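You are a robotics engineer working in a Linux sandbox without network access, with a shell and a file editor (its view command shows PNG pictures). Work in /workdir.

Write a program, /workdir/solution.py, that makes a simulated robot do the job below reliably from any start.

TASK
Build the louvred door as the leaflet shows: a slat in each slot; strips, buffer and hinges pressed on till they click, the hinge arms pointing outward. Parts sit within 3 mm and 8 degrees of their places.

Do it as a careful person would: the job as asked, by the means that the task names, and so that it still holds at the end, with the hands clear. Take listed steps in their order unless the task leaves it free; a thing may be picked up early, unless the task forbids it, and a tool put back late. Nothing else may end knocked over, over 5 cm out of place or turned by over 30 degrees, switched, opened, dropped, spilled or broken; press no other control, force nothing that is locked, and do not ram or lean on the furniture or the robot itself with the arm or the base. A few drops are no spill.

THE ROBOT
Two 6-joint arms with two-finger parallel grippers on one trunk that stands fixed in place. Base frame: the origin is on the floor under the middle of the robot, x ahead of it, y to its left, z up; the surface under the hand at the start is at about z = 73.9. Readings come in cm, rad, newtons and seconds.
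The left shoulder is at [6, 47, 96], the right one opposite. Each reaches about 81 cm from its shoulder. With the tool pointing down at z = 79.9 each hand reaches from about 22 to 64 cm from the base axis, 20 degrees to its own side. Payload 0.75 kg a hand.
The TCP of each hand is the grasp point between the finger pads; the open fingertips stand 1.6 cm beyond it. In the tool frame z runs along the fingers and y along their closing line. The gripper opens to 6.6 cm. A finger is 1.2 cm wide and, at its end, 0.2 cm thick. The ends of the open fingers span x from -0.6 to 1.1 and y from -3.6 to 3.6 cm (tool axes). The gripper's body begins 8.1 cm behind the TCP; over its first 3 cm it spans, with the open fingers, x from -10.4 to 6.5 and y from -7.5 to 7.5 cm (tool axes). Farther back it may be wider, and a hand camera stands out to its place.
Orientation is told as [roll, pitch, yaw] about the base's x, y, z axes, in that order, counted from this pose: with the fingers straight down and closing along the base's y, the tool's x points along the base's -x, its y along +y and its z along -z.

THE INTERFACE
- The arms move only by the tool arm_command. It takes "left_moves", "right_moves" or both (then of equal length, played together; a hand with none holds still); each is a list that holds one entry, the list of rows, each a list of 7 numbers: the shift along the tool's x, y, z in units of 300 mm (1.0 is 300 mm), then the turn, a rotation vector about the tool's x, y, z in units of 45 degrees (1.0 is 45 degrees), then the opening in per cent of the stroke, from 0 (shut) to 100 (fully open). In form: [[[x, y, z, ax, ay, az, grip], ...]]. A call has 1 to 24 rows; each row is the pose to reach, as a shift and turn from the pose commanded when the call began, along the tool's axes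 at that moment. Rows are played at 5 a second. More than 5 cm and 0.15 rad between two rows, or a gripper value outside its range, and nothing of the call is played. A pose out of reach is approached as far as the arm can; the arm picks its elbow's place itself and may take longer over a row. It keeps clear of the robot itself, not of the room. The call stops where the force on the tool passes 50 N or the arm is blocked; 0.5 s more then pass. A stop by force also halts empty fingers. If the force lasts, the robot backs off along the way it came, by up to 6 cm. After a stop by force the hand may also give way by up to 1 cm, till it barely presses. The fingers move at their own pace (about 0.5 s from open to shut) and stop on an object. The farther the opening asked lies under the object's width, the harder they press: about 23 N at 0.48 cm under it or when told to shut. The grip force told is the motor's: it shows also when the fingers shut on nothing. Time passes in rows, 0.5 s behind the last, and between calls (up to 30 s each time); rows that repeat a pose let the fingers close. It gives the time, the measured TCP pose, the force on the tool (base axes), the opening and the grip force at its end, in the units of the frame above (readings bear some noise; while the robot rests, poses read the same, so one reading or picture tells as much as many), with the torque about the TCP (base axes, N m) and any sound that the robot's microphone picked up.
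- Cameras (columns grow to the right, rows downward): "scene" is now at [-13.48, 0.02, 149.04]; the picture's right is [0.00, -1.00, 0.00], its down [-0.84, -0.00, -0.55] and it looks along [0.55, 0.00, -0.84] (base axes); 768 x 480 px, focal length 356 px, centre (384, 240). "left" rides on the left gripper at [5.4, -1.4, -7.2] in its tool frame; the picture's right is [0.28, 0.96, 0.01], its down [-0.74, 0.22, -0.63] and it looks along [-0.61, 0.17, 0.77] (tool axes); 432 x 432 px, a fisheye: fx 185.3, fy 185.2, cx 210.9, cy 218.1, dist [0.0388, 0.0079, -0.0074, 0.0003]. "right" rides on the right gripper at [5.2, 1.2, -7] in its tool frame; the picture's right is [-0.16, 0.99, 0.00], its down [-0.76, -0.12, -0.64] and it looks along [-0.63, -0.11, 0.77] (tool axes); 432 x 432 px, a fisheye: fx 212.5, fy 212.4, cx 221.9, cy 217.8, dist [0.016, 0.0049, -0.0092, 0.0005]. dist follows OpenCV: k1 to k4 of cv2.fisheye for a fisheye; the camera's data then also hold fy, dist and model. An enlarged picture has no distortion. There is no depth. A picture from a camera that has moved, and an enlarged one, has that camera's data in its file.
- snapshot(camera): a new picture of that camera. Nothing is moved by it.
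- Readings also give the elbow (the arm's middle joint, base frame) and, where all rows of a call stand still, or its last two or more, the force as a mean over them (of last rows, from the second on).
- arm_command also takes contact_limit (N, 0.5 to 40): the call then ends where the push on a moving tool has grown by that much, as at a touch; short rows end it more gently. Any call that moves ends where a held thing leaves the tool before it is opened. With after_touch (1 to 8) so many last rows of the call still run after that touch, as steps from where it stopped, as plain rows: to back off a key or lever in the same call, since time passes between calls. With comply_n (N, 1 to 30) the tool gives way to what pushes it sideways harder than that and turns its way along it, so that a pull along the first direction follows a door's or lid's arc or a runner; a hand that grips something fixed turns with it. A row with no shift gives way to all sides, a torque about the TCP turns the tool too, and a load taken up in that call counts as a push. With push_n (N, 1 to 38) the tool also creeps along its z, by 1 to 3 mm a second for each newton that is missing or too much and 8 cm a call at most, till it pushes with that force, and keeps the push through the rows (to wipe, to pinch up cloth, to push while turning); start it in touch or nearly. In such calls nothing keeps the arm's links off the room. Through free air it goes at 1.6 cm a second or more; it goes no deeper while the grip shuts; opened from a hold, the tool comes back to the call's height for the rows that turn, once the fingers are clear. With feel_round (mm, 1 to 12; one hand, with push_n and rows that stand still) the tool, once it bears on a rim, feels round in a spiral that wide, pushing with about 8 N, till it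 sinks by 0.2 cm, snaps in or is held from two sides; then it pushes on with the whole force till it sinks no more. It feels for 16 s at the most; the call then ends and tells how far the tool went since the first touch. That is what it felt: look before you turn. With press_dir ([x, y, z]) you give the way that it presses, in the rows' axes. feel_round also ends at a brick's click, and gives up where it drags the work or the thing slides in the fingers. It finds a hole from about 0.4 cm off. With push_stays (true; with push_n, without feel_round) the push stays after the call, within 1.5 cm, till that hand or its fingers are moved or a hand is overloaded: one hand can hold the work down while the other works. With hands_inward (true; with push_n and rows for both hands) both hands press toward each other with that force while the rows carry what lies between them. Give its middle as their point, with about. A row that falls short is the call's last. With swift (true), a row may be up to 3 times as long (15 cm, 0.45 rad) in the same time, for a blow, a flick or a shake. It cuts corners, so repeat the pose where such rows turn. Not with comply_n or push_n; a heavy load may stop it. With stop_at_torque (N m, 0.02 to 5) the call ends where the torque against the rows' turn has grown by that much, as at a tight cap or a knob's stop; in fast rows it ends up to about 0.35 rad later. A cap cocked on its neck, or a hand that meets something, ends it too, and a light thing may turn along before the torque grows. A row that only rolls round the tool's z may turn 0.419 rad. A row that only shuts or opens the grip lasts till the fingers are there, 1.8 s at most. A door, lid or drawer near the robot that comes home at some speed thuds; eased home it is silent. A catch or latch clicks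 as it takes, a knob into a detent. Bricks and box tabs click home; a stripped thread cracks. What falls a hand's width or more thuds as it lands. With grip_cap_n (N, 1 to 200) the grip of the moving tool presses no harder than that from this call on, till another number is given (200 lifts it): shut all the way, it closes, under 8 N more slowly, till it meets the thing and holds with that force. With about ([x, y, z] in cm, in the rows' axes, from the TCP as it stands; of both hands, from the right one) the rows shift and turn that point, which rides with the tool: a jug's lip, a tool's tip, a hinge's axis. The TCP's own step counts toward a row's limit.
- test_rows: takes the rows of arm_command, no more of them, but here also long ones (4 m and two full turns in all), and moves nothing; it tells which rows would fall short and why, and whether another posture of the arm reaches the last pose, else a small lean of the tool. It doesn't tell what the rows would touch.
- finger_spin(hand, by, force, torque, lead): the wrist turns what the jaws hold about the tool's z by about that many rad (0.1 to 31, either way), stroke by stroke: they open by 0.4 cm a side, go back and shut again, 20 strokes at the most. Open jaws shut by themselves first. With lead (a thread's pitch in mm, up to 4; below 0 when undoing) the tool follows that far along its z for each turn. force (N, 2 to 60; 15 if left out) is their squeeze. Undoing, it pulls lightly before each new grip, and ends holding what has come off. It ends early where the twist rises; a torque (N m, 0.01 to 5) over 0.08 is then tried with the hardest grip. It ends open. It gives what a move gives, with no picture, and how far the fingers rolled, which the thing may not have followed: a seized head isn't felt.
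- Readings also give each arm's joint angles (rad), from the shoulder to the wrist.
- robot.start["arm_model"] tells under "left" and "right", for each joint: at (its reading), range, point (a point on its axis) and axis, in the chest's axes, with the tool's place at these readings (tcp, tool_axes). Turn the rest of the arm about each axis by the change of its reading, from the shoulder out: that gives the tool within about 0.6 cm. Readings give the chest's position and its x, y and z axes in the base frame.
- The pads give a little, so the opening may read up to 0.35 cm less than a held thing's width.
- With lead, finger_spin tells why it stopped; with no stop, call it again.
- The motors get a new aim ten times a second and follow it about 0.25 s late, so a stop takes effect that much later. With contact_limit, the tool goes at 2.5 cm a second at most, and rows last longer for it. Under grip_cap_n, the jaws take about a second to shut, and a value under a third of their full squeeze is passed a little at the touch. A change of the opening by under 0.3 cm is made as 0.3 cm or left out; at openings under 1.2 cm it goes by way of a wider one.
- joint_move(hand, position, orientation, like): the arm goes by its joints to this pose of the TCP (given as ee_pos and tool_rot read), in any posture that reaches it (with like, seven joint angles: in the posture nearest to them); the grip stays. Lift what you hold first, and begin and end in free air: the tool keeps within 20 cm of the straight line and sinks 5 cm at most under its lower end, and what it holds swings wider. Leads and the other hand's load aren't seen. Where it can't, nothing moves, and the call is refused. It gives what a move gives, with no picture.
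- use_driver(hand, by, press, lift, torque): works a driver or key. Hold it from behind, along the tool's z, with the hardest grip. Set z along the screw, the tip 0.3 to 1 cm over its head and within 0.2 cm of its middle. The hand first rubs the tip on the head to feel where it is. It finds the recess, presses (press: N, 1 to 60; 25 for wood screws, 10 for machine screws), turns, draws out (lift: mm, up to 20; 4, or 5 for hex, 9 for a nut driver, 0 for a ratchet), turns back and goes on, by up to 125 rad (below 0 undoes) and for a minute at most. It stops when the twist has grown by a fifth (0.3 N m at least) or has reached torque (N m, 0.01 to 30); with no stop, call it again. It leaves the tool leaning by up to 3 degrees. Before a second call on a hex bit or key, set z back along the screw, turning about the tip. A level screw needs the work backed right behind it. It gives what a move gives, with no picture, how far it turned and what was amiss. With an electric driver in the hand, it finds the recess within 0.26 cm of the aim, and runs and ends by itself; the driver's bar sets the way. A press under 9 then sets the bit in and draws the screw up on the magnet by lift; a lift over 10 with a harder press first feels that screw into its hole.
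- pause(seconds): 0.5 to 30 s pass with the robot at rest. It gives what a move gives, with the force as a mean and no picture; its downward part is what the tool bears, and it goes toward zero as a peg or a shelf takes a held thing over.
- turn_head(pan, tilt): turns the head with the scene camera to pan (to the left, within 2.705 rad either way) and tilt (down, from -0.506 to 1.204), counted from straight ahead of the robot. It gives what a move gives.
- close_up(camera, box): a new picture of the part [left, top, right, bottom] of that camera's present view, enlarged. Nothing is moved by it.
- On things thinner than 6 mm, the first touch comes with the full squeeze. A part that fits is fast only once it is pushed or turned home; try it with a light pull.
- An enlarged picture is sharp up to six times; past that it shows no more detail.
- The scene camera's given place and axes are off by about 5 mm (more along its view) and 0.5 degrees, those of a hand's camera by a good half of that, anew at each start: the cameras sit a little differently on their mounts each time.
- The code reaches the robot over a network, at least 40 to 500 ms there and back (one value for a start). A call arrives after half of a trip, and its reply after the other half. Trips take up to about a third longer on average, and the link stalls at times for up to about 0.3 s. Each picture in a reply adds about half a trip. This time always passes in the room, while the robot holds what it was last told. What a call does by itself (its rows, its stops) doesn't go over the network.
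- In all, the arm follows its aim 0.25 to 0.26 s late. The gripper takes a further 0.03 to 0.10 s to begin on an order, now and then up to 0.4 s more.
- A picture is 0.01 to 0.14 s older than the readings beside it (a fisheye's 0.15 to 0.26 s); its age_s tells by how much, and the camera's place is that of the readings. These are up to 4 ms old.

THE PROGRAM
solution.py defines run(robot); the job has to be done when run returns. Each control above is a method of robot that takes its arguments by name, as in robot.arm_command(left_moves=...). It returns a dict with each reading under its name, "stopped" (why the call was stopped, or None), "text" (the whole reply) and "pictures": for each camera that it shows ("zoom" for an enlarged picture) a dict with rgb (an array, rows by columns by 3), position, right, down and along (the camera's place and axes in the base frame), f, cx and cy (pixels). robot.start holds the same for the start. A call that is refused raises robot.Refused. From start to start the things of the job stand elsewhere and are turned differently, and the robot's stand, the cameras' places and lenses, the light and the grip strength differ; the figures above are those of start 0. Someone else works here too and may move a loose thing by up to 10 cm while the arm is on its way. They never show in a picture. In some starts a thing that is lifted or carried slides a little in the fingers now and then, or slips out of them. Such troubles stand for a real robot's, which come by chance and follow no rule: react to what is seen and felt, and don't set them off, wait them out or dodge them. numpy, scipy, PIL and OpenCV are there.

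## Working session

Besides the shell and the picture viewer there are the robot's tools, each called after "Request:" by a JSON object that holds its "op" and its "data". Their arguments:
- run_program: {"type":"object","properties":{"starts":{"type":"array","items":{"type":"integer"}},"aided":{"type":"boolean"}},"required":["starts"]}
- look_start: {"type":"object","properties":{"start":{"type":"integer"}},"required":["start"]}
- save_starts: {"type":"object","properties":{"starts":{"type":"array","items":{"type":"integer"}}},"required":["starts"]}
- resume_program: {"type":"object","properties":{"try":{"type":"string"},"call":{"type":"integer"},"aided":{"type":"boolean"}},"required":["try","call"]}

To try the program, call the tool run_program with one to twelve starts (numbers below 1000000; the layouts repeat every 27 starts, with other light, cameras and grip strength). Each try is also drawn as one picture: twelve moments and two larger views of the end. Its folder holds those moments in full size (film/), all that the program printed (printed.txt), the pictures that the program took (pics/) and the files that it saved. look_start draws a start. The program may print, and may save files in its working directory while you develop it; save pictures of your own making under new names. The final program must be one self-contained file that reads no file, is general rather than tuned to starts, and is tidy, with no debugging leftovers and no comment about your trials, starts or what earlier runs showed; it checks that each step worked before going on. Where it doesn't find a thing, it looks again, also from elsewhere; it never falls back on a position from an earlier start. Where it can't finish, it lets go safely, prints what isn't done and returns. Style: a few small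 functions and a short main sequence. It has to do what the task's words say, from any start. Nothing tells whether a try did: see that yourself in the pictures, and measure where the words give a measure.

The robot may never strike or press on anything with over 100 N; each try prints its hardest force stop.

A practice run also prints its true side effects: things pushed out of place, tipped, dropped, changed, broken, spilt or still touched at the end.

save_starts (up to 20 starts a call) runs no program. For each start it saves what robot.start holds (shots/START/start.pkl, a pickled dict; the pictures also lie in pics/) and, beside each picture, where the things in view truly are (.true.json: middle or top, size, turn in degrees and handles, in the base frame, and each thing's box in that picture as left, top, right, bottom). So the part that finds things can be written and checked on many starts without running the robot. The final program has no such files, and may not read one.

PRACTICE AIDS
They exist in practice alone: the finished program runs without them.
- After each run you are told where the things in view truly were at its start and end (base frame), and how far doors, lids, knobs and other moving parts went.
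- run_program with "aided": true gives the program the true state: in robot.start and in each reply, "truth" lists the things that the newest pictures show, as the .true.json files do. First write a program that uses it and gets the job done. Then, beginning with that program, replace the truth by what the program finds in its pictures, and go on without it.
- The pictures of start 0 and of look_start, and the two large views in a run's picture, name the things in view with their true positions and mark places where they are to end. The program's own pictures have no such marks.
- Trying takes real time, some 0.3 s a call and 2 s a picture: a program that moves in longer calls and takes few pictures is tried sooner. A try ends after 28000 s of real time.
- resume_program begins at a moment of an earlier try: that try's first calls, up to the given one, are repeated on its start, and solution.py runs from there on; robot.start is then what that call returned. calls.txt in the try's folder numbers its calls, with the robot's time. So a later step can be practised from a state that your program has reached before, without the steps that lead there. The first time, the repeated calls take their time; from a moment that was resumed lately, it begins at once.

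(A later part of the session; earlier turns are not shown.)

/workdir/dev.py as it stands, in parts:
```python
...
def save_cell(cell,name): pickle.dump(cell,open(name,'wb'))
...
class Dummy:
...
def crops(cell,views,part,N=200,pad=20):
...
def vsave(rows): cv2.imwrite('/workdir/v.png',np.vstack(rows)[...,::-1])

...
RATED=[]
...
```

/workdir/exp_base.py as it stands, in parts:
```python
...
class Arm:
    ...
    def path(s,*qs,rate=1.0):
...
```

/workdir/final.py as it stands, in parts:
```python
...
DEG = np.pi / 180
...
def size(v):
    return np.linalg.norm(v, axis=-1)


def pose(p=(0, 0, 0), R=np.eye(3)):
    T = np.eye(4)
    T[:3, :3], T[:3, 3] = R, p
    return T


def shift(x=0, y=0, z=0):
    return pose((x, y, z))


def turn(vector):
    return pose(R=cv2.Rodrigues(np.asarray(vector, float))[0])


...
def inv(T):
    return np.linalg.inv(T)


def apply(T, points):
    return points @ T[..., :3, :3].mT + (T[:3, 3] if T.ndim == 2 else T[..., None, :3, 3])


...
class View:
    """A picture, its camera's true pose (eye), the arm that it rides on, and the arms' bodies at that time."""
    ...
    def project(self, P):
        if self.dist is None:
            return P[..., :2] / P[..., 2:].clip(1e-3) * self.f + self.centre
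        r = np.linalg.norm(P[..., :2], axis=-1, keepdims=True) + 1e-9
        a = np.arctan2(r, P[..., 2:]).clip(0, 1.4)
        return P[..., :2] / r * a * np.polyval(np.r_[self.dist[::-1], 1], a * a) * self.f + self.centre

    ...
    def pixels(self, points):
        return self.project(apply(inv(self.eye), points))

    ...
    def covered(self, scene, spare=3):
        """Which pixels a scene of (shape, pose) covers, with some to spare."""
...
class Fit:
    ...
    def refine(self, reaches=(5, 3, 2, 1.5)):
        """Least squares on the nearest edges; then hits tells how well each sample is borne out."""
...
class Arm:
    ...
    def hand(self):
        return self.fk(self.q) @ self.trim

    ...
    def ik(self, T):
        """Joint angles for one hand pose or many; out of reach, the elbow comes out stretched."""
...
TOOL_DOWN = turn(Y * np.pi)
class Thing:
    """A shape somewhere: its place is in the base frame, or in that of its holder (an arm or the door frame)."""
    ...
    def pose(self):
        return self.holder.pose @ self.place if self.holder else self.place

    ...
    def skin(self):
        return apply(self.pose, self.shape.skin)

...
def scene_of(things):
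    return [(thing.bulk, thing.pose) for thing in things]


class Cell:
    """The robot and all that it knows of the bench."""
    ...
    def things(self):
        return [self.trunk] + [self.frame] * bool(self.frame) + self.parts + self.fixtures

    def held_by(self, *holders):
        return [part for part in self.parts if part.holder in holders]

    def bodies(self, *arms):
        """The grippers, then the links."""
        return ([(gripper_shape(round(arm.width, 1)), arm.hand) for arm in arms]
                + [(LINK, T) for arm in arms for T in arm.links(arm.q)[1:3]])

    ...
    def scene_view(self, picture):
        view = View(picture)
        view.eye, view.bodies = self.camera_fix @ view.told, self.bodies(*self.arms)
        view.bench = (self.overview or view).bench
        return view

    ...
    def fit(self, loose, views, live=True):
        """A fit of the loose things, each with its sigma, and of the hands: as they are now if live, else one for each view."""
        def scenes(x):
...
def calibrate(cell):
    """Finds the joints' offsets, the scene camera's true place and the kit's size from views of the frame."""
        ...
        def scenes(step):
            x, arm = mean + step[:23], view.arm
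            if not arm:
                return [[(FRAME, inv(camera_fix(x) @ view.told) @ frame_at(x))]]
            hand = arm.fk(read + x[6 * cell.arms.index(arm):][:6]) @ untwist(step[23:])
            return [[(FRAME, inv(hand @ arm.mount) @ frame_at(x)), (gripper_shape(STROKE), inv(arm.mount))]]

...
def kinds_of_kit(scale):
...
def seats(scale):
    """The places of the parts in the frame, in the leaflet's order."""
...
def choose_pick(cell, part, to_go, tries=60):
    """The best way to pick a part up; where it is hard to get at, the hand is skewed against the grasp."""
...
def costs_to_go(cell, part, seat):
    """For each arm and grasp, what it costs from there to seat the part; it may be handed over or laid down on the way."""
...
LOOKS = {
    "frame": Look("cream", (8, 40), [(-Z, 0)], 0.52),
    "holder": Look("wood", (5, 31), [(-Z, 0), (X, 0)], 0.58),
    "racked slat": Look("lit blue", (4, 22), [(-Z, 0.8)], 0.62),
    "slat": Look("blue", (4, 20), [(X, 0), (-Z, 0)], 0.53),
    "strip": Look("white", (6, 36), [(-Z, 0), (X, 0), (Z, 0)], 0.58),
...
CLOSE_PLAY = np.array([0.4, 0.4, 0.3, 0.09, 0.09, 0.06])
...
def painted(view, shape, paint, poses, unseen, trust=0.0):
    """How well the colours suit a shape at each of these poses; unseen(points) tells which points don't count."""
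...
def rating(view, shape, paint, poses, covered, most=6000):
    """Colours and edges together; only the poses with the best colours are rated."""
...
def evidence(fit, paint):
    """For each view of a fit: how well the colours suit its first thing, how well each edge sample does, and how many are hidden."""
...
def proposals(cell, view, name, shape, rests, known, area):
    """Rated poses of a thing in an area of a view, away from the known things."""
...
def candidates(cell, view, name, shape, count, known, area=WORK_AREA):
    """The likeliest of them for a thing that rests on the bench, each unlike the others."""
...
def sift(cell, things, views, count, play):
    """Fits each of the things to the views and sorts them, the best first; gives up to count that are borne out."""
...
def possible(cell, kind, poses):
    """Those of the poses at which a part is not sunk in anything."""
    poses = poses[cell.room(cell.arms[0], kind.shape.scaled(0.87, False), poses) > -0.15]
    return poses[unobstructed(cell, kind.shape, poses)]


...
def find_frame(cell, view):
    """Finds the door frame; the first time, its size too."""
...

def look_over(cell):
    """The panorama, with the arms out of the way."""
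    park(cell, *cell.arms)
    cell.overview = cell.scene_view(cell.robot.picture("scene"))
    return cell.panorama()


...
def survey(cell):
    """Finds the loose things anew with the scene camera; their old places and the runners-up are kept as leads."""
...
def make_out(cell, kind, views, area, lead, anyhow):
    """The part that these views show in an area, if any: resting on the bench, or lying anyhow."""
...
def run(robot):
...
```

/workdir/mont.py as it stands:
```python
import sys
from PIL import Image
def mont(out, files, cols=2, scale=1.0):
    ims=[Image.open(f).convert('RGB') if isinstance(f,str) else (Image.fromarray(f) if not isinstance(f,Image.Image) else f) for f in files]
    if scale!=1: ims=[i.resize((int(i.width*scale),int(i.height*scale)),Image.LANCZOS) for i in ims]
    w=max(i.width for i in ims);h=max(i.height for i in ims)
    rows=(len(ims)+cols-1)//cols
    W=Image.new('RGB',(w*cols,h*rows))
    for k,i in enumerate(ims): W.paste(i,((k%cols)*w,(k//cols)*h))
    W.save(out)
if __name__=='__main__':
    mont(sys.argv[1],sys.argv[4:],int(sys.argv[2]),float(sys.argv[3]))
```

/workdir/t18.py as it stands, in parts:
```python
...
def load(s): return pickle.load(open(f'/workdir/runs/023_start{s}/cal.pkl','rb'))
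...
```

View /workdir/v.png

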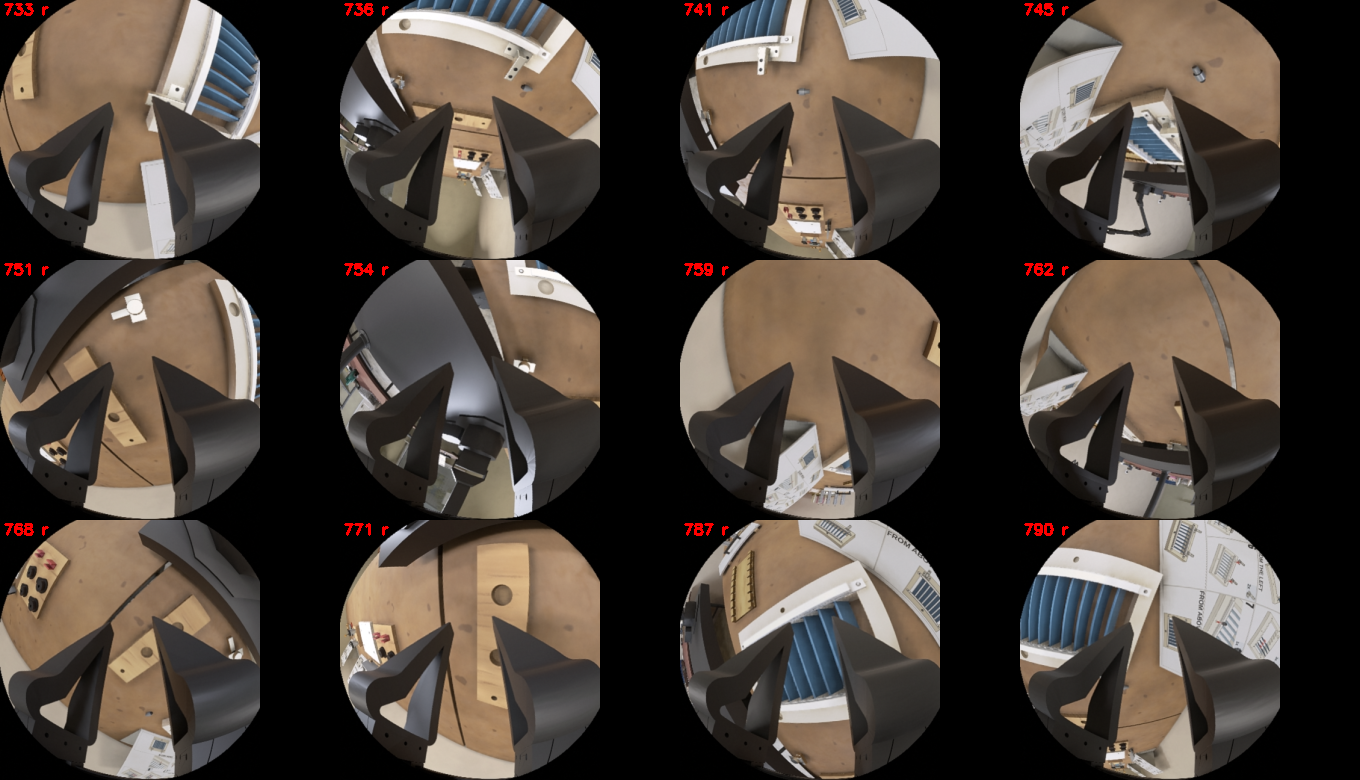

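```bash
cd /workdir; cat dev.py | cut -c1-230; cat t48.py | head -24 | cut -c1-230; ls src; grep -n "dev\.\|log(\|keep(" src/g_find.py | cut -c1-160
```

```text
import sys,pickle,time,glob,json,os
os.environ['OPENBLAS_NUM_THREADS']='1'
sys.path.insert(0,'/workdir')
for _f in sorted(glob.glob('/workdir/src/*.py')): exec(compile(open(_f).read(),_f,'exec'))
from mont import mont
np.set_printoptions(precision=3,suppress=True,linewidth=170)
def draw(view,scene,k=2,crop=None,pad=25,cols=((255,0,0),(0,255,0),(255,0,255),(0,255,255),(255,255,0))):
    im=cv2.resize(view.rgb,None,fx=k,fy=k,interpolation=cv2.INTER_CUBIC); box=None
    for j,(sh,T) in enumerate(scene):
        if not len(sh.samples): continue
        P,al,_=view.edges(sh,T,scene)
        if not len(P): continue
        uv,n=view.place(T,P,al)
        for p in (uv+.5)*k-.5: cv2.circle(im,(int(p[0]*16),int(p[1]*16)),12,cols[j%5],-1,cv2.LINE_AA,4)
        if crop==j: box=(np.r_[uv.min(0)-pad,uv.max(0)+pad].clip(0)*k).astype(int)
    return im if box is None else im[box[1]:box[3],box[0]:box[2]]
def scaled(s): return np.diag([s,s,s,1.])
def rectify(view,T,xs,ys,res=40,grid=1.0):
    gx,gy=np.meshgrid(np.arange(xs[0],xs[1],1/res),np.arange(ys[1],ys[0],-1/res))
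    im=view.read(view.rgb,view.project(apply(T,np.dstack([gx,gy,0*gx])))).copy()
    if grid:
        for x in np.arange(np.ceil(xs[0]),xs[1],grid):
            u=int(round((x-xs[0])*res)); cv2.putText(im,'%g'%x,(u-5,12),0,.38,(255,0,0),1)
            for y in np.arange(np.ceil(ys[0]),ys[1],grid):
                v=int(round((ys[1]-y)*res)); cv2.drawMarker(im,(u,v),(255,0,0),cv2.MARKER_CROSS,4)
                if x==np.ceil(xs[0]): cv2.putText(im,'%g'%y,(0,v-2),0,.38,(255,0,0),1)
    return im
def data(s): return pickle.load(open(glob.glob(f'/workdir/runs/00[789]_start{s}/data.pkl')[0],'rb'))
def true_scale(D):
    t=[t for t in D['truth'] if t['name']=='door frame'][0]; return (t['size'][0]+t['size'][1])/57.6,t['foot_top_z'][0]
LIMIT=[2600]; LOG=[sys.stdout]; CALLS=[0]
def log(*a): print('%4d'%CALLS[0],*[round(float(v),2) if isinstance(v,(float,np.floating)) else v for v in a],flush=True,file=LOG[0])
_n=[0]
def show(fit,tag,k=2):
    ims=[draw(v,sc,k if v.dist is not None else 1.8) for v,sc in zip(fit.views,fit.scenes(fit.x))]
    _n[0]+=1; h=max(i.shape[0] for i in ims)
    cv2.imwrite(f'f{CALLS[0]:04d}_{tag}.jpg',np.hstack([np.pad(i,((0,h-i.shape[0]),(0,0),(0,0))) for i in ims])[...,::-1])
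def truth_of(tr,name): return [t for t in tr if t['name']==name]
def _gs(v): return {k:x for k,x in v.__dict__.items() if k not in('tone','door','paints','segments','_distances','distances')}
def _ss(v,d): v.__dict__.update(d,door=np.zeros(d['size'][::-1],bool),_distances=None,tone=cv2.GaussianBlur(np.log(d['rgb'].astype(np.float32)+40),(0,0),.8))
View.__getstate__,View.__setstate__=_gs,_ss
Controls.__getstate__=lambda c:dict(clicked=False,gains=getattr(c,"gains",dict.fromkeys(("scene","left","right"),1.)))
def save_cell(cell,name): pickle.dump(cell,open(name,'wb'))
def load_cell(robot,name):
    cell=pickle.load(open(name,'rb')); cell.robot.robot=robot
    return cell
KEEP={'bad','about'}
def keep(cell,tag,*a): cell.truth=getattr(getattr(cell.robot,'robot',None),'scene_truth',None); tag in KEEP and save_cell((cell,*a),f'k{CALLS[0]:04d}_{tag}.pkl')
def tally(fit):
    L=fit.labels
    return ' | '.join(' '.join('%d/%d'%(fit.hits[m].sum(),m.sum()) for i in range(len(fit.views)) for m in [(L[:,0]==i)&(L[:,1]==j)])+' w%d'%(100*fit.worst_match(j)) for j in np.unique(L[:,1]))
def aided_start(robot):
    cell=Cell(robot)
    for arm in cell.arms: park(cell,arm)
    robot.turn_head(pan=0,tilt=0.88)
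    r=robot.snapshot(camera='scene'); cell.overview=View(r['pictures']['scene']); cell.truth=r['truth']
    t=truth_of(r['truth'],'door frame')[0]; k=cell.scale=(t['size'][0]+t['size'][1])/57.6
    log('true',t,k)
    cell.frame=Thing('frame',FRAME.scaled(k),shift(*t['centre'][:2],t['foot_top_z'][0]+3.4*k)@turn(Z*t['yaw']*DEG))
    cell.fixtures.append(Thing(Shape(1).box((66,80),(-30,30),(74,102)),pose()))
    calibrate(cell); cell.fixtures.pop()
    return cell
def truth_parts(cell,tr):
    k=cell.scale; K=cell.kinds; out=[]
    sl=np.array([t['centre'] for t in truth_of(tr,'louvre slat')]); rack=truth_of(tr,'slat rack') or [dict(yaw=np.arctan2(*(sl[-1]-sl[0])[1::-1])/DEG)]
    for t in tr:
        C=pose(t['centre']);Yw=turn(Z*t['yaw']*DEG)
        if t['name']=='louvre slat': out.append(Thing(K['slat'].shape,C@turn(Z*rack[0]['yaw']*DEG),K['slat']))
        if t['name']=='cover strip': out.append(Thing(K['strip'].shape,C@Yw@turn(Z*np.pi/2)@shift(z=-.8*k),K['strip']))
        if t['name']=='door hinge': out.append(Thing(K['hinge'].shape,C@Yw@turn(-X*min(t['tilt'],38)*DEG)@shift(0,-1.73*k,-.88*k),K['hinge']))
        if t['name']=='door buffer': out.append(Thing(K['buffer'].shape,C@Yw@turn(X*np.pi/2)@shift(z=-.35*k),K['buffer']))
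        if t['name'] in('hinge holder','slat rack'):
            a,b,c=np.array(t['size'])/2
            if t['tilt'] in range(45,135): a,c=c,a
            cell.fixtures.append(Thing(Shape().box((-a,a),(-b,b),(-c,c)),C@Yw))
    return out
class Dummy:
    def __init__(s,start): s.start=start
def offline_cell(s):
    cell=Cell(Dummy(pickle.load(open(f'/workdir/shots/{s}/start.pkl','rb'))))
    tr=json.load(open(glob.glob(f'/workdir/shots/{s}/pics/*scene.true.json')[0]))['things']
    t=truth_of(tr,'door frame')[0]; k=cell.scale=(t['size'][0]+t['size'][1])/57.6; cell.table=t['foot_top_z'][0]
    cell.frame=Thing('frame',FRAME.scaled(k),shift(*t['centre'][:2],t['foot_top_z'][0]+3.4*k)@turn(Z*t['yaw']*DEG))
    for a in cell.arms: a.read=a.ik(shift(24,54*a.side,110)@TOOL_DOWN)
    cell.kinds=kinds_of_kit(k); cell.parts=truth_parts(cell,tr); cell.truth=tr
    return cell
def gname(kind,j):
    g=kind.grasps[0,j]; p=apply(g,PINCH); z=g[:3,2]
    return 'w%.1f at %s z%s x%s'%(kind.widths[j],p.round(1),z.round(1),g[:3,0].round(1))
TRACE=[]
def trace(arm):
    r=arm.reply; n=arm.name
    TRACE.append((n,arm.command.copy(),arm.read.copy(),r.get(n+'_mean force',r[n+'_contact_force']),r[n+'_moment'],r['clock']))
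    extra=[l for l in r['text'].split('\n') if not l.startswith(('left_','right_','left joints','right joints','clock','chest','head','stops so far'))]
    if extra: log('   TEXT',extra,[k for k in r if not k.startswith(('left','right','st','text','c','head','truth','pic'))])
def force(arm): return np.array(arm.reply.get(arm.name+'_mean force',arm.reply[arm.name+'_contact_force']))
def true_in_frame(cell,name):
    tr=cell.robot.snapshot(camera='scene')['truth']; t=truth_of(tr,'door frame')[0]; k=cell.scale
    F=shift(*t['centre'][:2],t['foot_top_z'][0]+3.4*k)@turn(Z*t['yaw']*DEG)
    log('TRUE frame',t['centre'],t['yaw'],[(p.round(1).tolist(),u['tilt']) for u in truth_of(tr,name) for p in [apply(inv(F),np.array(u['centre']))/k] if abs(p[0])<17 and abs(p[1])<13])
class Fake:
    """offline robot: zooms are put together from stored pictures"""
    def __init__(s,D,pics=None):
        s.D=D; s.start=D['start']; s.n=0
        s.pics=pics if pics is not None else D['tiles']+[p[1] if isinstance(p,tuple) else p for p in D['parts']]
    def snapshot(s,camera): return {'pictures':{'scene':s.D['scene']}}
    def close_up(s,camera,box):
        s.n+=1; p=dict(s.D['scene']); k=768/(box[2]-box[0])
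        p.update(f=p['f']*k,cx=(p['cx']-box[0])*k,cy=(p['cy']-box[1])*k)
        u,v=np.meshgrid(np.arange(768)+.5,np.arange(480)+.5); x,y=(u-p['cx'])/p['f'],(v-p['cy'])/p['f']; out=None
        for q in [s.D['scene']]+sorted(s.pics,key=lambda q:q['f']):
            U,V=(x*q['f']+q['cx']-.5).astype(np.float32),(y*q['f']+q['cy']-.5).astype(np.float32); h,w=q['rgb'].shape[:2]
            a=(np.minimum(np.minimum(U,w-1-U),np.minimum(V,h-1-V))/12).clip(0,1)[...,None]
            if out is not None and not a.any(): continue
            src=q['rgb'] if q['f']<1.3*p['f'] else cv2.GaussianBlur(q['rgb'],(0,0),.4*q['f']/p['f'])
            im=cv2.remap(src,U,V,cv2.INTER_CUBIC,borderMode=cv2.BORDER_REPLICATE).astype(np.float32)
            out=im if out is None else out*(1-a)+im*a
        p['rgb']=out.astype(np.uint8); return {'pictures':{'zoom':p}}
TN=dict(frame='door frame',racked='louvre slat',slat='louvre slat',strip='cover strip',hinge='door hinge',buffer='door buffer',holder='hinge holder')
def fake_cell(s):
    D=data(s); cell=Cell(Fake(D)); cell.truth=D['truth']
    for a in cell.arms: a.read=a.ik(shift(24,54*a.side,110)@TOOL_DOWN)
    o=cell.overview=View(D['scene']); k,z=cell.scale,cell.table=true_scale(D); t=truth_of(D['truth'],'door frame')[0]
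    F=shift(*t['centre'][:2],z+3.4*k)@turn(Z*t['yaw']*DEG); cell.frame=Thing('frame',FRAME.scaled(k),F); v=cell.zoom(apply(F,FRAME.skin*1.2))
    fix=lambda x:o.told@untwist(x)@inv(o.told)
    f=Fit([v],lambda x:[[(cell.frame.shape,inv(fix(x)@v.told)@F)]],SCENE_CAMERA_ERROR).search().refine()
    cell.camera_fix=fix(f.x); o.eye=cell.camera_fix@o.told
    return cell

def show_things(cell,views,tag,things=None):
    views=views if isinstance(views,list) else [views]; ims=[]
    for v in views:
        ims.append(draw(v,[(t.shape if things is None or t in things else t.bulk,inv(v.eye)@t.pose) for t in cell.things()],1 if v.size[0]>800 else 2 if v.dist is not None else 1.8))
    _n[0]+=1; h=max(i.shape[0] for i in ims)
    cv2.imwrite(f'f{CALLS[0]:04d}_{tag}.jpg',np.hstack([np.pad(i,((0,h-i.shape[0]),(0,0),(0,0))) for i in ims])[...,::-1])
def failed(cell,e):
    log('FAILED',e); str(e)!='dropped' and print(CALLS[0],'F',str(e)[4:44])
    if cell.robot.robot.truth: log('   truth',[(t['name'][-6:],t['centre'],t['yaw'],t['tilt']) for t in cell.robot.robot.truth if t['name'] in TN.values()])
class Counting:
    def __init__(s,robot): s.r=robot; s.start=robot.start; s.Refused=robot.Refused; s.truth=s.scene_truth=s.pending=None
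    def __getattr__(s,n):
        def call(**k):
            if CALLS[0]==LIMIT[0]: LIMIT[0]=0; raise Lost('too many calls')
            CALLS[0]+=1; r=getattr(s.r,n)(**k)
            if r.get('truth') and r.get('pictures'): s.truth=r['truth']
            if r.get('truth') and k=={'camera':'scene'}: s.scene_truth=r['truth']; s.pending and log('   NOW',[(t['centre'],t['yaw'],t['tilt']) for t in r['truth'] if t['name']==TN[s.pending] and not (s.pending=='slat' and t['tilt
            return r
        return call
def checkpoint(cell,name): save_cell(cell,f'cell{CALLS[0]}.pkl'); log('=====',name,len(cell.held_by(cell.frame)))
def dev_run(robot,resume=None,call=0,count=13):
    robot=Counting(robot); LOG[0]=open('log.txt','w'); t=time.time(); CALLS[0]=call
    if not resume: run(robot)
    else:
        cell=load_cell(robot,f'/workdir/runs/{resume}/cell{call}.pkl'); cell.mishaps=0
        try:
            for name,seat in seats(cell.scale)[len(cell.held_by(cell.frame)):][:count]: mount(cell,name,seat)
        except Lost as e: print('LOST',e); log('LOST',e)
        clear_hands(cell); report(cell)
    print('real %d cpu %d'%(time.time()-t,time.process_time()))
def crops(cell,views,part,N=200,pad=20):
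    row=[]
    for v in views:
        uv=v.pixels(part.skin); c=(uv.min(0)+uv.max(0))/2; h=np.ptp(uv,axis=0).max()/2*1.25+pad; k=N/(2*h)
        M=np.array([[k,0,N/2-k*c[0]],[0,k,N/2-k*c[1]]]); im=cv2.warpAffine(v.rgb,M,(N,N),flags=cv2.INTER_CUBIC); im2=im.copy()
        sc=[(t.shape,inv(v.eye)@t.pose) for t in cell.things()+[part]]+[(s,inv(v.eye)@T) for s,T in v.bodies]
        P,al,_=v.edges(part.shape,inv(v.eye)@part.pose,sc)
        if len(P):
            for p in v.place(inv(v.eye)@part.pose,P,al)[0]@M[:,:2].T+M[:,2]: cv2.circle(im2,(int(p[0]*16),int(p[1]*16)),8,(255,0,0),-1,cv2.LINE_AA,4)
        row+=[im,im2]
    return np.hstack(row+[np.zeros_like(im)]*(6-len(row)))
def vsave(rows): cv2.imwrite('/workdir/v.png',np.vstack(rows)[...,::-1])

def with_drops(robot,which=None):
    """opens the fingers once for some of the seats, on a random move"""
    rng=np.random.default_rng(int(abs(sum(robot.start['left_ee_pos'])*1e4))+SEED[0]); play=Arm.play; cells=[]; cp=checkpoint
    plan={i:int(rng.choice([0,0,1,1,2,3])) for i in (which or [rng.integers(0,4),rng.integers(4,8),rng.integers(8,10),rng.integers(10,12),12])}
    def check(cell,name): cells[:]=[cell]; cp(cell,name)
    def dropping(arm,path,pace=1.0,free=True):
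        cell=cells and cells[0]; held=cell and cell.held_by(arm); i=cell and len(cell.held_by(cell.frame))
        if held and i in plan:
            plan[i]-=1
            if plan[i]<0:
                del plan[i]; u=rng.uniform(.3,1)*len(path); k=int(u); P=[arm.q]+list(path)
                play(arm,P[1:k+1]+[P[k]+(u-k)*(P[k+1]-P[k])],pace); log('DROP',held[0].name,held[0].pose[:3,3]); print(CALLS[0],'DROP',held[0].name,held[0].pose[:3,3].round())
                arm.grip(min(arm.width+1.5,STROKE)); arm.grip(0); cell.robot.robot.pending=held[0].name; raise Failed('dropped')
        play(arm,path,pace,free)
    Arm.play=dropping; globals()['checkpoint']=check
SEED=[0]

def with_near_drops(robot):
    """tries has_landed on empty seats, and opens the fingers near some seats"""
    rng=np.random.default_rng(int(abs(sum(robot.start['left_ee_pos'])*1e4))+SEED[0]); play=Arm.play; cells=[]; cp=checkpoint
    plan={i:int(rng.integers(0,5)) for i in [rng.integers(0,4),rng.integers(4,8),rng.integers(8,10),rng.integers(10,12),12]}
    def check(cell,name):
        cells[:]=[cell]; cp(cell,name); i=len(cell.held_by(cell.frame)); seat=seats(cell.scale)[i][1]
        if i in (0,4,7,8,9,10,12):
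            cell.mishaps=1; r=has_landed(cell,Thing(name,cell.kinds[name].shape,cell.frame.pose@seat),seat); log('EMPTY',name,r); r and print('FALSE LANDED',name); park(cell,*cell.arms)
    def dropping(arm,path,pace=1.0,free=True):
        cell=cells and cells[0]; held=cell and cell.held_by(arm); i=cell and len(cell.held_by(cell.frame))
        if held and i in plan and size((held[0].pose-cell.frame.pose@seats(cell.scale)[i][1])[:3,3])<7.5:
            plan[i]-=1
            if plan[i]<0:
                del plan[i]; log('DROP',held[0].name,held[0].pose[:3,3]); print(CALLS[0],'DROP',held[0].name)
                arm.grip(min(arm.width+1.,STROKE)); arm.grip(0); cell.robot.robot.pending=held[0].name; raise Failed('dropped')
        play(arm,path,pace,free)
    Arm.play=dropping; globals()['checkpoint']=check

def pic(run,name):
    p=json.load(open(f'/workdir/runs/{run}/pics/{name}.json')); p['rgb']=cv2.imread(f'/workdir/runs/{run}/pics/{name}.png')[...,::-1].copy(); return p
def first_pano(run):
    """a cell as it is at the first panorama of a run, and that panorama"""
    cell=Cell(Dummy(pickle.load(open('/workdir/shots/0/start.pkl','rb'))))
    for a in cell.arms: a.read=a.ik(shift(24,54*a.side,110)@TOOL_DOWN)
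    names=[os.path.basename(f)[:-4] for f in sorted(glob.glob(f'/workdir/runs/{run}/pics/0[01][0-9]_*.png'))]
    sc=[n for n in names if n.endswith('scene') and n[:3]!='000'][0]; t=[pic(run,n) for n in names if n.endswith('zoom')][:6]
    cell.overview=cell.scene_view(pic(run,sc))
    return cell,cell.scene_view({**t[0],'rgb':np.vstack([np.hstack([p['rgb'] for p in t[i:i+3]]) for i in (0,3)])})
RATED=[]
def trace_rated(rated): RATED.extend(rated); del RATED[:-400]

def with_bench_drops(robot):
    """lets parts fall on the bare bench after they are picked up"""
    rng=np.random.default_rng(int(abs(sum(robot.start['left_ee_pos'])*1e4))+SEED[0]); pu=pick_up
    plan={int(rng.integers(0,4)),int(rng.integers(4,8)),8,9,int(rng.integers(10,12))}
    def dropping(cell,part,seat):
        pu(cell,part,seat); i=len(cell.held_by(cell.frame)); arm=part.holder
        if i not in plan: return
        plan.remove(i); H=[]
        for _ in range(2500):
            T=shift(rng.uniform(30,58),rng.uniform(-15,55)*arm.side)@turn([*rng.normal(0,.6,2),0])@turn(Z*rng.uniform(-3.14,3.14))@TOOL_DOWN
            T[2,3]=cell.table+rng.uniform(5,9)-apply(T@part.place,part.shape.skin)[:,2].min(); H.append(T)
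        H=np.array(H); H=H[arm.margin(H)>.2]; H=H[cell.hand_room(arm,H)>2]
        P=apply(H@part.place,part.shape.skin); P[...,2]=cell.table+.8
        free=np.min([clearance(t.bulk,apply(inv(t.pose),P)) for t in cell.things() if t is not part],0)
        k=np.argmax(free.clip(None,3)+(P[...,0].min(1)>20)+(part.name=='strip')*np.abs(H[:,2,1]).clip(0,.8))
        travel(cell,arm,H[k]); log('DROP',part.name,part.pose[:3,3],free[k]); print(CALLS[0],'DROP',part.name)
        arm.grip(min(arm.width+2.5,STROKE)); arm.slide(arm.hand@shift(z=-3)); arm.grip(0); cell.robot.robot.pending=part.name; raise Failed('dropped')
    globals()['pick_up']=dropping

def survey_at(run,call):
    """the cell and the panorama of the survey that ends at or after this call"""
    import re
    num=lambda f:int(re.findall(r'cell(\d+)',f)[0])
    cell=load_cell(None,max([f for f in glob.glob(f'runs/{run}/cell*.pkl') if num(f)<=call+7] or [min(glob.glob(f'runs/{run}/cell*.pkl'),key=num)],key=num))
    G=white_balance(pic(run,'000_scene')['rgb'])
    def tint(n): p=pic(run,n); p['rgb']=(p['rgb']*G).round().clip(0,255).astype(np.uint8); return p
    names=sorted((os.path.basename(f)[:-4] for f in glob.glob(f'runs/{run}/pics/*.png')),key=lambda n:int(n.split('_')[0]))[3:]
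    calls=[int(l.split()[0]) for l in open(f'runs/{run}/calls.txt') if 'snapshot' in l or 'close_up' in l]
    i=next(i for i,(n,c) in enumerate(zip(names,calls)) if n.endswith('scene') and c+6>=call)
    for a in cell.arms: a.read=a.ik(shift(24,54*a.side,110)@TOOL_DOWN)-a.offset
    t=[tint(n) for n in names[i+1:i+7]]; cell.overview=cell.scene_view(tint(names[i]))
    for p in cell.things(): p.likeness=0
    return cell,cell.scene_view({**t[0],'rgb':np.vstack([np.hstack([p['rgb'] for p in t[i:i+3]]) for i in (0,3)])})

def with_doubts():
    """racked slats are doubtful at some seats"""
    cp=checkpoint
    def check(cell,name):
        cp(cell,name); i=len(cell.held_by(cell.frame))
        for p in cell.held_by(None):
            if p.name=='racked slat': p.doubtful=i in (0,3,6)
    globals()['checkpoint']=check
"""lists the stored hunts with the true loose parts in their areas"""
from dev import *
def cases():
    for f in sorted(glob.glob('runs/03*/k*about.pkl')):
        cell,views,name,area=pickle.load(open(f,'rb'))[:4]
        if np.ptp(area[:,0])!=32 and abs(np.ptp(area[:,0])-32)>.01: continue
        known=[p.skin.mean(0) for p in cell.parts if p.kind.name==name]
        tr=[t for t in cell.truth if t['name']==TN[name] and all(size(k-t['centre'])>1.3 for k in known) and np.all(np.clip(t['centre'][:2],*area)==t['centre'][:2])]
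        yield f,cell,views,name,area,tr
if __name__=='__main__':
    for f,cell,views,name,area,tr in cases():
        d=size(area.mean(0)-cell.frame.pose[:2,3])
        print(f[5:-10],name,'d%d'%d,[(apply(inv(cell.frame.pose),np.array(t['centre'])).round(1).tolist(),t['tilt']) for t in tr])
a_geom.py
b_vision.py
c_shapes.py
d_arm.py
e_cell.py
f_plan.py
g_find.py
h_skills.py
z_main.py
184:    log("find", things and things[0].name, count, [("*" if t in found else "") + "%d" % (100 * t.likeness) for t in things[:count + 3]], *[t.pose[:3, 3].rou
266:    log("frame", sorted({round(float(f[0]), 2) for f in fits})[-6:], scale, twist(place))
356:    keep(cell, "about", views, kind.name, area, lead)
```

Request:
{"op": "save_starts", "data": {"starts": [424]}}

```text
shots/424: start.pkl, pics/000_scene.true.json, pics/000_right.true.json, pics/000_left.true.json
```

```bash
cd /workdir && cat >> dev.py <<'E'

class Replay:
    """rebuilds a cell from the pictures of an unaided run (needs shots/START/start.pkl)"""
    def __init__(s,run):
        s.run=run; s.cell=cell=Cell(Dummy(pickle.load(open('/workdir/shots/%s/start.pkl'%run.split('start')[1],'rb'))))
        names=sorted((os.path.basename(f)[:-4] for f in glob.glob(f'/workdir/runs/{run}/pics/*.png')),key=lambda n:int(n.split('_')[0]))[3:]
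        s.names=dict(zip([int(l.split()[0]) for l in open(f'/workdir/runs/{run}/calls.txt') if 'snapshot' in l or 'close_up' in l],names))
        s.mount0={a.name:a.mount for a in cell.arms}; s.scenes=[c for c,n in s.names.items() if n.endswith('scene')]
        find_frame(cell,s.pano(s.scenes[0])); early=[c for c in s.names if s.scenes[0]+6<c<s.scenes[1]]
        zooms=[c for c in early if s.names[c].endswith('zoom')]; cell.zoom=lambda p:s.view(zooms.pop(0)); t=tour
        def stored(cell,arm):
            pairs=[(s.view(c),arm.read) for c in early if s.names[c].endswith(arm.name)]
            for v,_ in pairs: v.bodies=[]
            return [p[0] for p in pairs],[p[1] for p in pairs]
        globals()['tour']=stored; calibrate(cell); globals()['tour']=t; del cell.zoom; cell.kinds=kinds_of_kit(cell.scale)
    def pic(s,c):
        p=pic(s.run,s.names[c]); cam=s.names[c].split('_')[1].replace('zoom','scene')
        return {**p,'rgb':(p['rgb']*s.cell.robot.gains[cam]).round().clip(0,255).astype(np.uint8)},cam
    def park(s):
        for a in s.cell.arms: a.read=a.ik(shift(24,54*a.side,110)@TOOL_DOWN)-a.offset
    def view(s,c):
        p,cam=s.pic(c); cell=s.cell; s.park()
        if cam=='scene': return cell.scene_view(p)
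        arm=cell.arms[cam=='right']; v=View(p); arm.read=arm.ik(v.told@inv(s.mount0[cam]))
        arm.benches+=[v.bench]*(len(arm.benches)<7); v.eye,v.arm,v.bench,v.bodies=arm.hand@arm.mount,arm,np.median(arm.benches,0),cell.bodies(*cell.arms)
        return v
    def pano(s,c):
        s.cell.overview=s.view(c); t=[s.pic(c+i)[0] for i in range(1,7)]
        return s.cell.scene_view({**t[0],'rgb':np.vstack([np.hstack([p['rgb'] for p in t[i:i+3]]) for i in (0,3)])})
    def at(s,c,done):
        cell=s.cell; cell.parts=[]
        for name,seat in seats(cell.scale)[:done]:
            p=Thing(name,cell.kinds[name].shape,seat); p.holder,p.kind=cell.frame,cell.kinds[name]; cell.parts.append(p)
        lo=look_over; globals()['look_over']=lambda cell:s.pano(c); survey(cell); globals()['look_over']=lo; s.park()
        return cell
E
cat > t86.py <<'E'
from dev import *
R=Replay('048_start424'); cell=R.at(705,11); print(cell.scale,cell.table,[a.offset for a in cell.arms])
save_cell(cell,'runs/048_start424/cell704.pkl'); rows=[]
cell.arms[1].width=3.0
for calls,c in (((646,643,640),(29.6,-26)),((727,724,721),(29.6,-26)),((754,751,748),(22,-24))):
    views=[R.view(k) for k in calls]; area=np.array(c)+[[-16],[16]]; RATED.clear(); t=time.time()
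    cell.truth=[dict(name='door hinge',centre=[21,-29.4,75.8],tilt=180)]; save_cell((cell,views,'hinge',area,shift(*c)),f'runs/048_start424/k{calls[0]:04d}_about.pkl')
    found=make_out(cell,cell.kinds['hinge'],views,area,shift(*c),True); print(calls,len(found),time.time()-t)
    best=max(RATED,key=lambda p:p[0]); print(best[0],best[1].pose[:3,3],best[1].pose[:3,2]); rows.append(crops(cell,views,best[1],200))
vsave(rows)
E
python t86.py
```

```text
   0 frame [0.43, 0.48, 0.56, 0.57, 0.69, 0.87] 0.99 [43.448 -6.72  76.961  0.     0.     2.811]
   0 learn None 0.88 669
   0 learn None 0.88 669
   0 mount 0.97 [ 0.027 -0.333 -0.794 -0.003  0.001 -0.007]
   0 learn left 0.87 669
   0 learn left 0.81 650
   0 learn left 0.8 500
   0 learn left 0.89 588
   0 learn left 0.81 622
   0 learn left 0.8 502
   0 mount 0.97 [-0.233 -0.235  0.738 -0.002 -0.001 -0.003]
   0 learn right 0.82 573
   0 learn right 0.82 594
   0 learn right 0.87 394
   0 learn right 0.83 561
   0 learn right 0.85 422
   0 learn right 0.89 315
   0 calibrated [ 0.017 -0.001  0.002 -0.008  0.069  0.091  0.007 -0.001  0.006  0.019  0.012 -0.079 -0.313  1.016  0.128  0.    -0.001 -0.007 -1.228  0.486  0.071  0.007 -0.01 ] 0.98 73.71 [42.22  -6.234 77.031  0.     0.     2.818]
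   0 frame [0.39, 0.4, 0.45, 0.64, 0.7] 0.98 [42.334 -6.432 77.032  0.     0.     2.817]
   0 find racked slat 0 ['7', '6']
   0 find hinge 3 ['45', '44', '43', '42', '41', '41']
   0 find buffer 3 ['*78', '76', '39', '32', '27', '26'] [ 53.7 -29.6  74.5]
   0 find holder 1 ['*71', '62', '59', '51'] [ 32.7 -44.7  74.5]
0.9768665183931684 73.7101518895994 [array([ 0.017, -0.001,  0.002, -0.008,  0.069,  0.091]), array([ 0.007, -0.001,  0.006,  0.019,  0.012, -0.079])]
   0 find hinge 1 ['30', '29', '29', '28']
(646, 643, 640) 0 39.781959533691406
0.30978676338276967 [ 35.226 -43.104  75.979] [ 0.146  0.878 -0.455]
   0 find hinge 1 ['35', '33', '31', '28']
   0 find hinge 1 ['35', '34', '33', '32']
(727, 724, 721) 0 60.61728811264038
0.3565085849082984 [ 22.295 -27.925  76.068] [-0.813  0.309 -0.493]
   0 find hinge 1 ['31', '30', '29', '26']
(754, 751, 748) 0 39.98570895195007
0.3166916205567522 [ 28.906 -13.713  79.233] [0.242 0.97  0.003]
```

View /workdir/v.png

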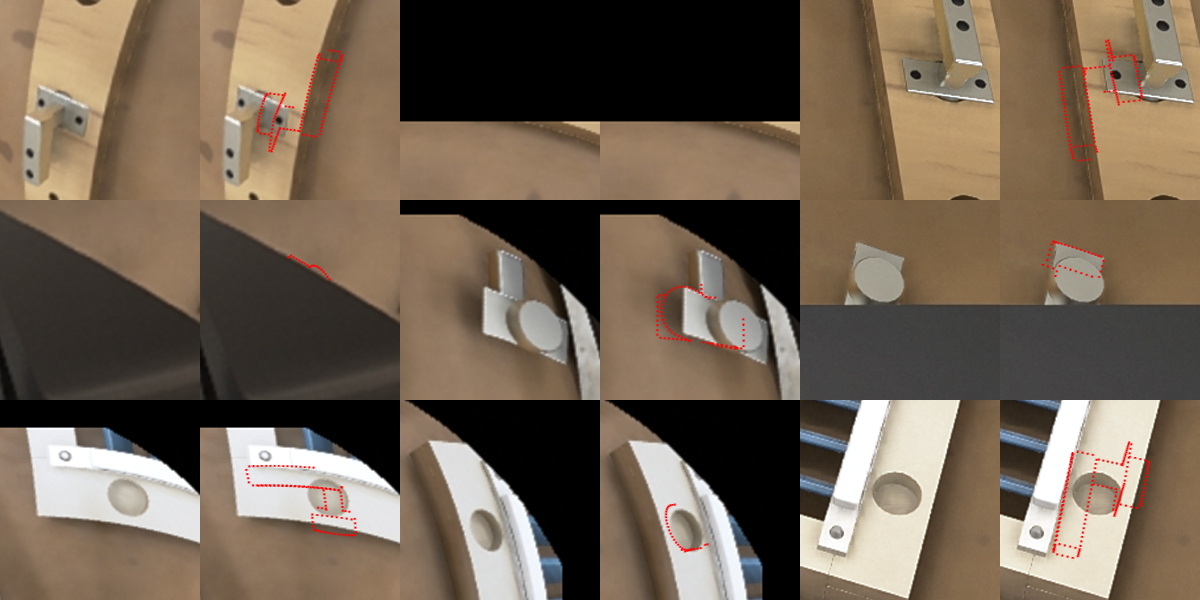

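```bash
cd /workdir && cat > t87.py <<'E'
from dev import *
rows=[]; ms=[]
for f in sorted(glob.glob('runs/048_start424/k*about.pkl')):
    cell,views,name,area,lead=pickle.load(open(f,'rb')); kind=cell.kinds[name]; k=cell.scale
    th=[Thing(name,kind.shape,shift(20.3+dx,-28.9+dy,cell.table+2*k)@turn(Z*y*DEG)@turn(X*np.pi)@shift(0,-1.73*k,-.88*k)) for y in(-22,158) for dx in(-.3,0,.3) for dy in (-.3,0,.3)]
    sift(cell,th,views,1,CLOSE_PLAY); t=th[0]; fit=cell.fit({t:CLOSE_PLAY},views,live=False).refine()
    print([(round(float(c),2),round(float(e.sum())),len(e),int(u)) for c,e,u in evidence(fit,'steel')],len(possible(cell,kind,t.pose[None])),t.skin.min(0),t.skin.max(0))
    rows.append(crops(cell,views,t,160))
    for v in views[:2]:
        m=v.covered(scene_of([cell.trunk])); im=v.rgb.copy(); im[m,0]=160; ms.append(cv2.resize(im,(160,160),interpolation=cv2.INTER_AREA))
pickle.dump(t.pose,open('h424.pkl','wb')); vsave(rows+[np.hstack(ms)])
t.kind=kind; cell.parts.append(t)
for a in cell.arms: a.read=a.ik(shift(24,54*a.side,110)@TOOL_DOWN)-a.offset
p=choose_pick(cell,t,costs_to_go(cell,t,seats(k)[11][1])); print(p.cost,p.arm.name,p.width,(t.pose@p.grasp@p.skew).round(2))
E
python t87.py
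```

```text
   0 find hinge 1 ['*60', '60', '59', '59'] [ 21.  -27.5  76.5]
[(0.9, 23, 33, 0), (0.86, 93, 127, 0), (0.81, 31, 40, 81)] 1 [ 18.386 -32.114  73.678] [ 23.595 -25.602  77.67 ]
   0 find hinge 1 ['*52', '52', '51', '51'] [ 21.  -27.5  76.5]
[(0.54, 0, 0, 129), (0.88, 47, 67, 0), (0.81, 29, 39, 88)] 1 [ 18.379 -32.049  73.675] [ 23.584 -25.63   77.671]
   0 find hinge 1 ['*56', '56', '55', '55'] [ 21.  -27.6  76.5]
[(0.82, 60, 94, 34), (0.9, 85, 118, 0), (0.77, 25, 38, 99)] 1 [ 18.424 -31.987  73.595] [ 23.638 -25.598  77.669]
   0 pick right w2.5 at [ 0.   0.  -0.6] z[-0.5  0.   0.9] x[-0.9 -0.  -0.5] 6.5 0 [0. 0. 0.]
6.501210885494285 right 2.5 [[ -0.79   0.38  -0.48  21.89]
 [  0.31   0.93   0.22 -27.94]
 [  0.52   0.02  -0.85  78.01]
 [  0.     0.     0.     1.  ]]
```

View /workdir/v.png

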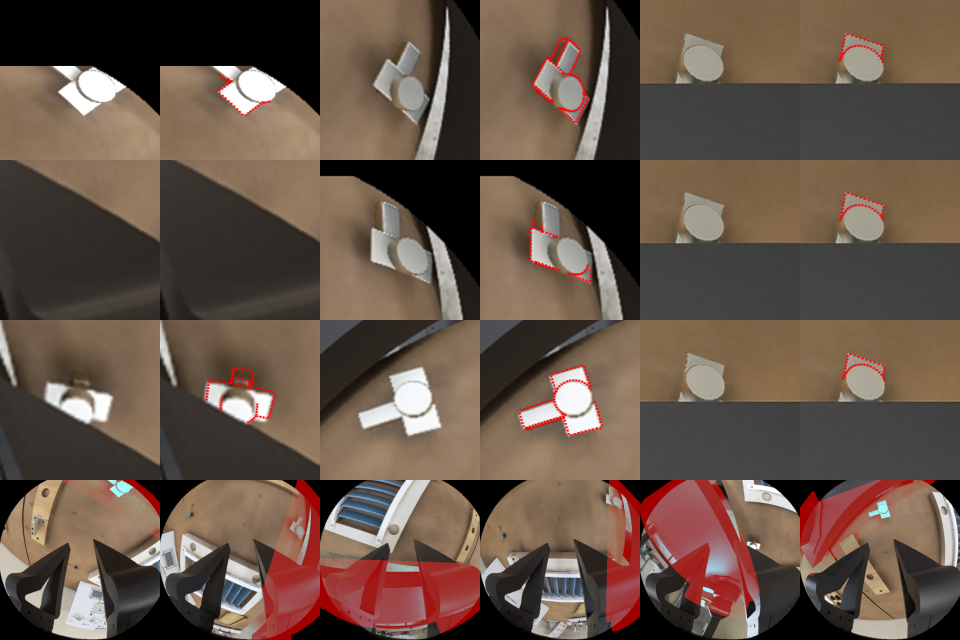

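```bash
cd /workdir; cat ed.py; cat > t88.py <<'E'
from dev import *
T=pickle.load(open('h424.pkl','rb'))
for f in sorted(glob.glob('runs/048_start424/k*about.pkl')):
  cell,views,name,area,lead=pickle.load(open(f,'rb')); kind=cell.kinds[name]
  known=[t for t in cell.things() if t.name!='holder']
  for v in views:
    v.door=v.covered(scene_of([cell.frame]+cell.held_by(cell.frame)))
    uv=v.pixels(apply(T,kind.shape.skin)); print(f[-15:-10],{t.name for t in known if v.at(v.covered(scene_of([t])),uv).mean()>.3},end=' ')
    poses,scores=proposals(cell,v,name,kind.shape,LOOKS[name].rests,known,area)
    d=size(apply(poses,kind.shape.skin)-apply(T,kind.shape.skin)).max(1) if len(poses) else np.zeros(0)
    cov=v.covered(scene_of(known)); c=candidates(cell,v,name,kind.shape,10,known,area)
    print('n',len(poses),'top',np.sort(scores)[-1:],'near',np.sort(scores[d<1])[-1:],'true',rating(v,kind.shape,'steel',T[None],cov),painted(v,kind.shape,'steel',T[None],lambda P:v.at(cov,v.project(P))),[round(float(size(t.skin-apply(T,kind.shape.skin)).max())) for t in c])
E
python t88.py
```

```text
def sub(f,*pairs):
    f='/workdir/'+f; s=open(f).read()
    for a,b in zip(pairs[::2],pairs[1::2]):
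        assert s.count(a)==1,(s.count(a),a)
        s=s.replace(a,b)
    open(f,'w').write(s)
def setdef(f,name,new):
    """replace a def/class (at any indent) by new text"""
    import re
    f='/workdir/'+f; L=open(f).read().split('\n')
    i=[k for k,l in enumerate(L) if re.match(r'\s*(def|class) '+name+r'[\(:]',l)]; assert len(i)==1,(name,i); i=i[0]
    ind=len(L[i])-len(L[i].lstrip()); j=i+1
    while j<len(L) and (not L[j].strip() or len(L[j])-len(L[j].lstrip())>ind): j+=1
    while not L[j-1].strip(): j-=1
    if not new:
        while j<len(L)-1 and not L[j].strip(): j+=1
    L[i:j]=new.strip('\n').split('\n') if new else []
    open(f,'w').write('\n'.join(L))
k0646 {'trunk'} n 8905 top [0.364] near [] true [0.] [0.] [23, 29, 16, 21, 31, 27, 25, 17, 20, 26]
k0646 {'trunk'} n 3276 top [0.281] near [] true [0.] [0.] [17, 17, 20, 21, 16, 25, 22, 16, 19, 18]
k0646 {'trunk'} n 3960 top [0.302] near [0.141] true [0.149] [0.563] [24, 24, 23, 19, 28, 7, 32, 16, 19, 26]
k0727 set() n 2827 top [0.409] near [] true [0.037] [0.9] [24, 25, 13, 14, 23, 18, 13, 26, 23, 16]
k0727 {'trunk'} n 3198 top [0.326] near [0.165] true [0.125] [0.563] [19, 29, 7, 27, 7, 23, 28, 7, 7, 23]
k0727 {'trunk'} n 1971 top [0.243] near [0.118] true [0.106] [0.563] [25, 25, 23, 6, 25, 21, 30, 29, 7, 19]
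k0754 set() n 17083 top [0.405] near [0.36] true [0.281] [0.808] [9, 6, 10, 8, 6, 8, 8, 8, 8, 8]
k0754 {'trunk'} n 2835 top [0.321] near [] true [0.] [0.] [24, 22, 15, 19, 22, 15, 21, 16, 25, 19]
k0754 {'trunk'} n 228 top [0.2] near [] true [0.142] [0.563] [6, 7, 6, 20, 23, 25, 7, 25, 25, 23]
```

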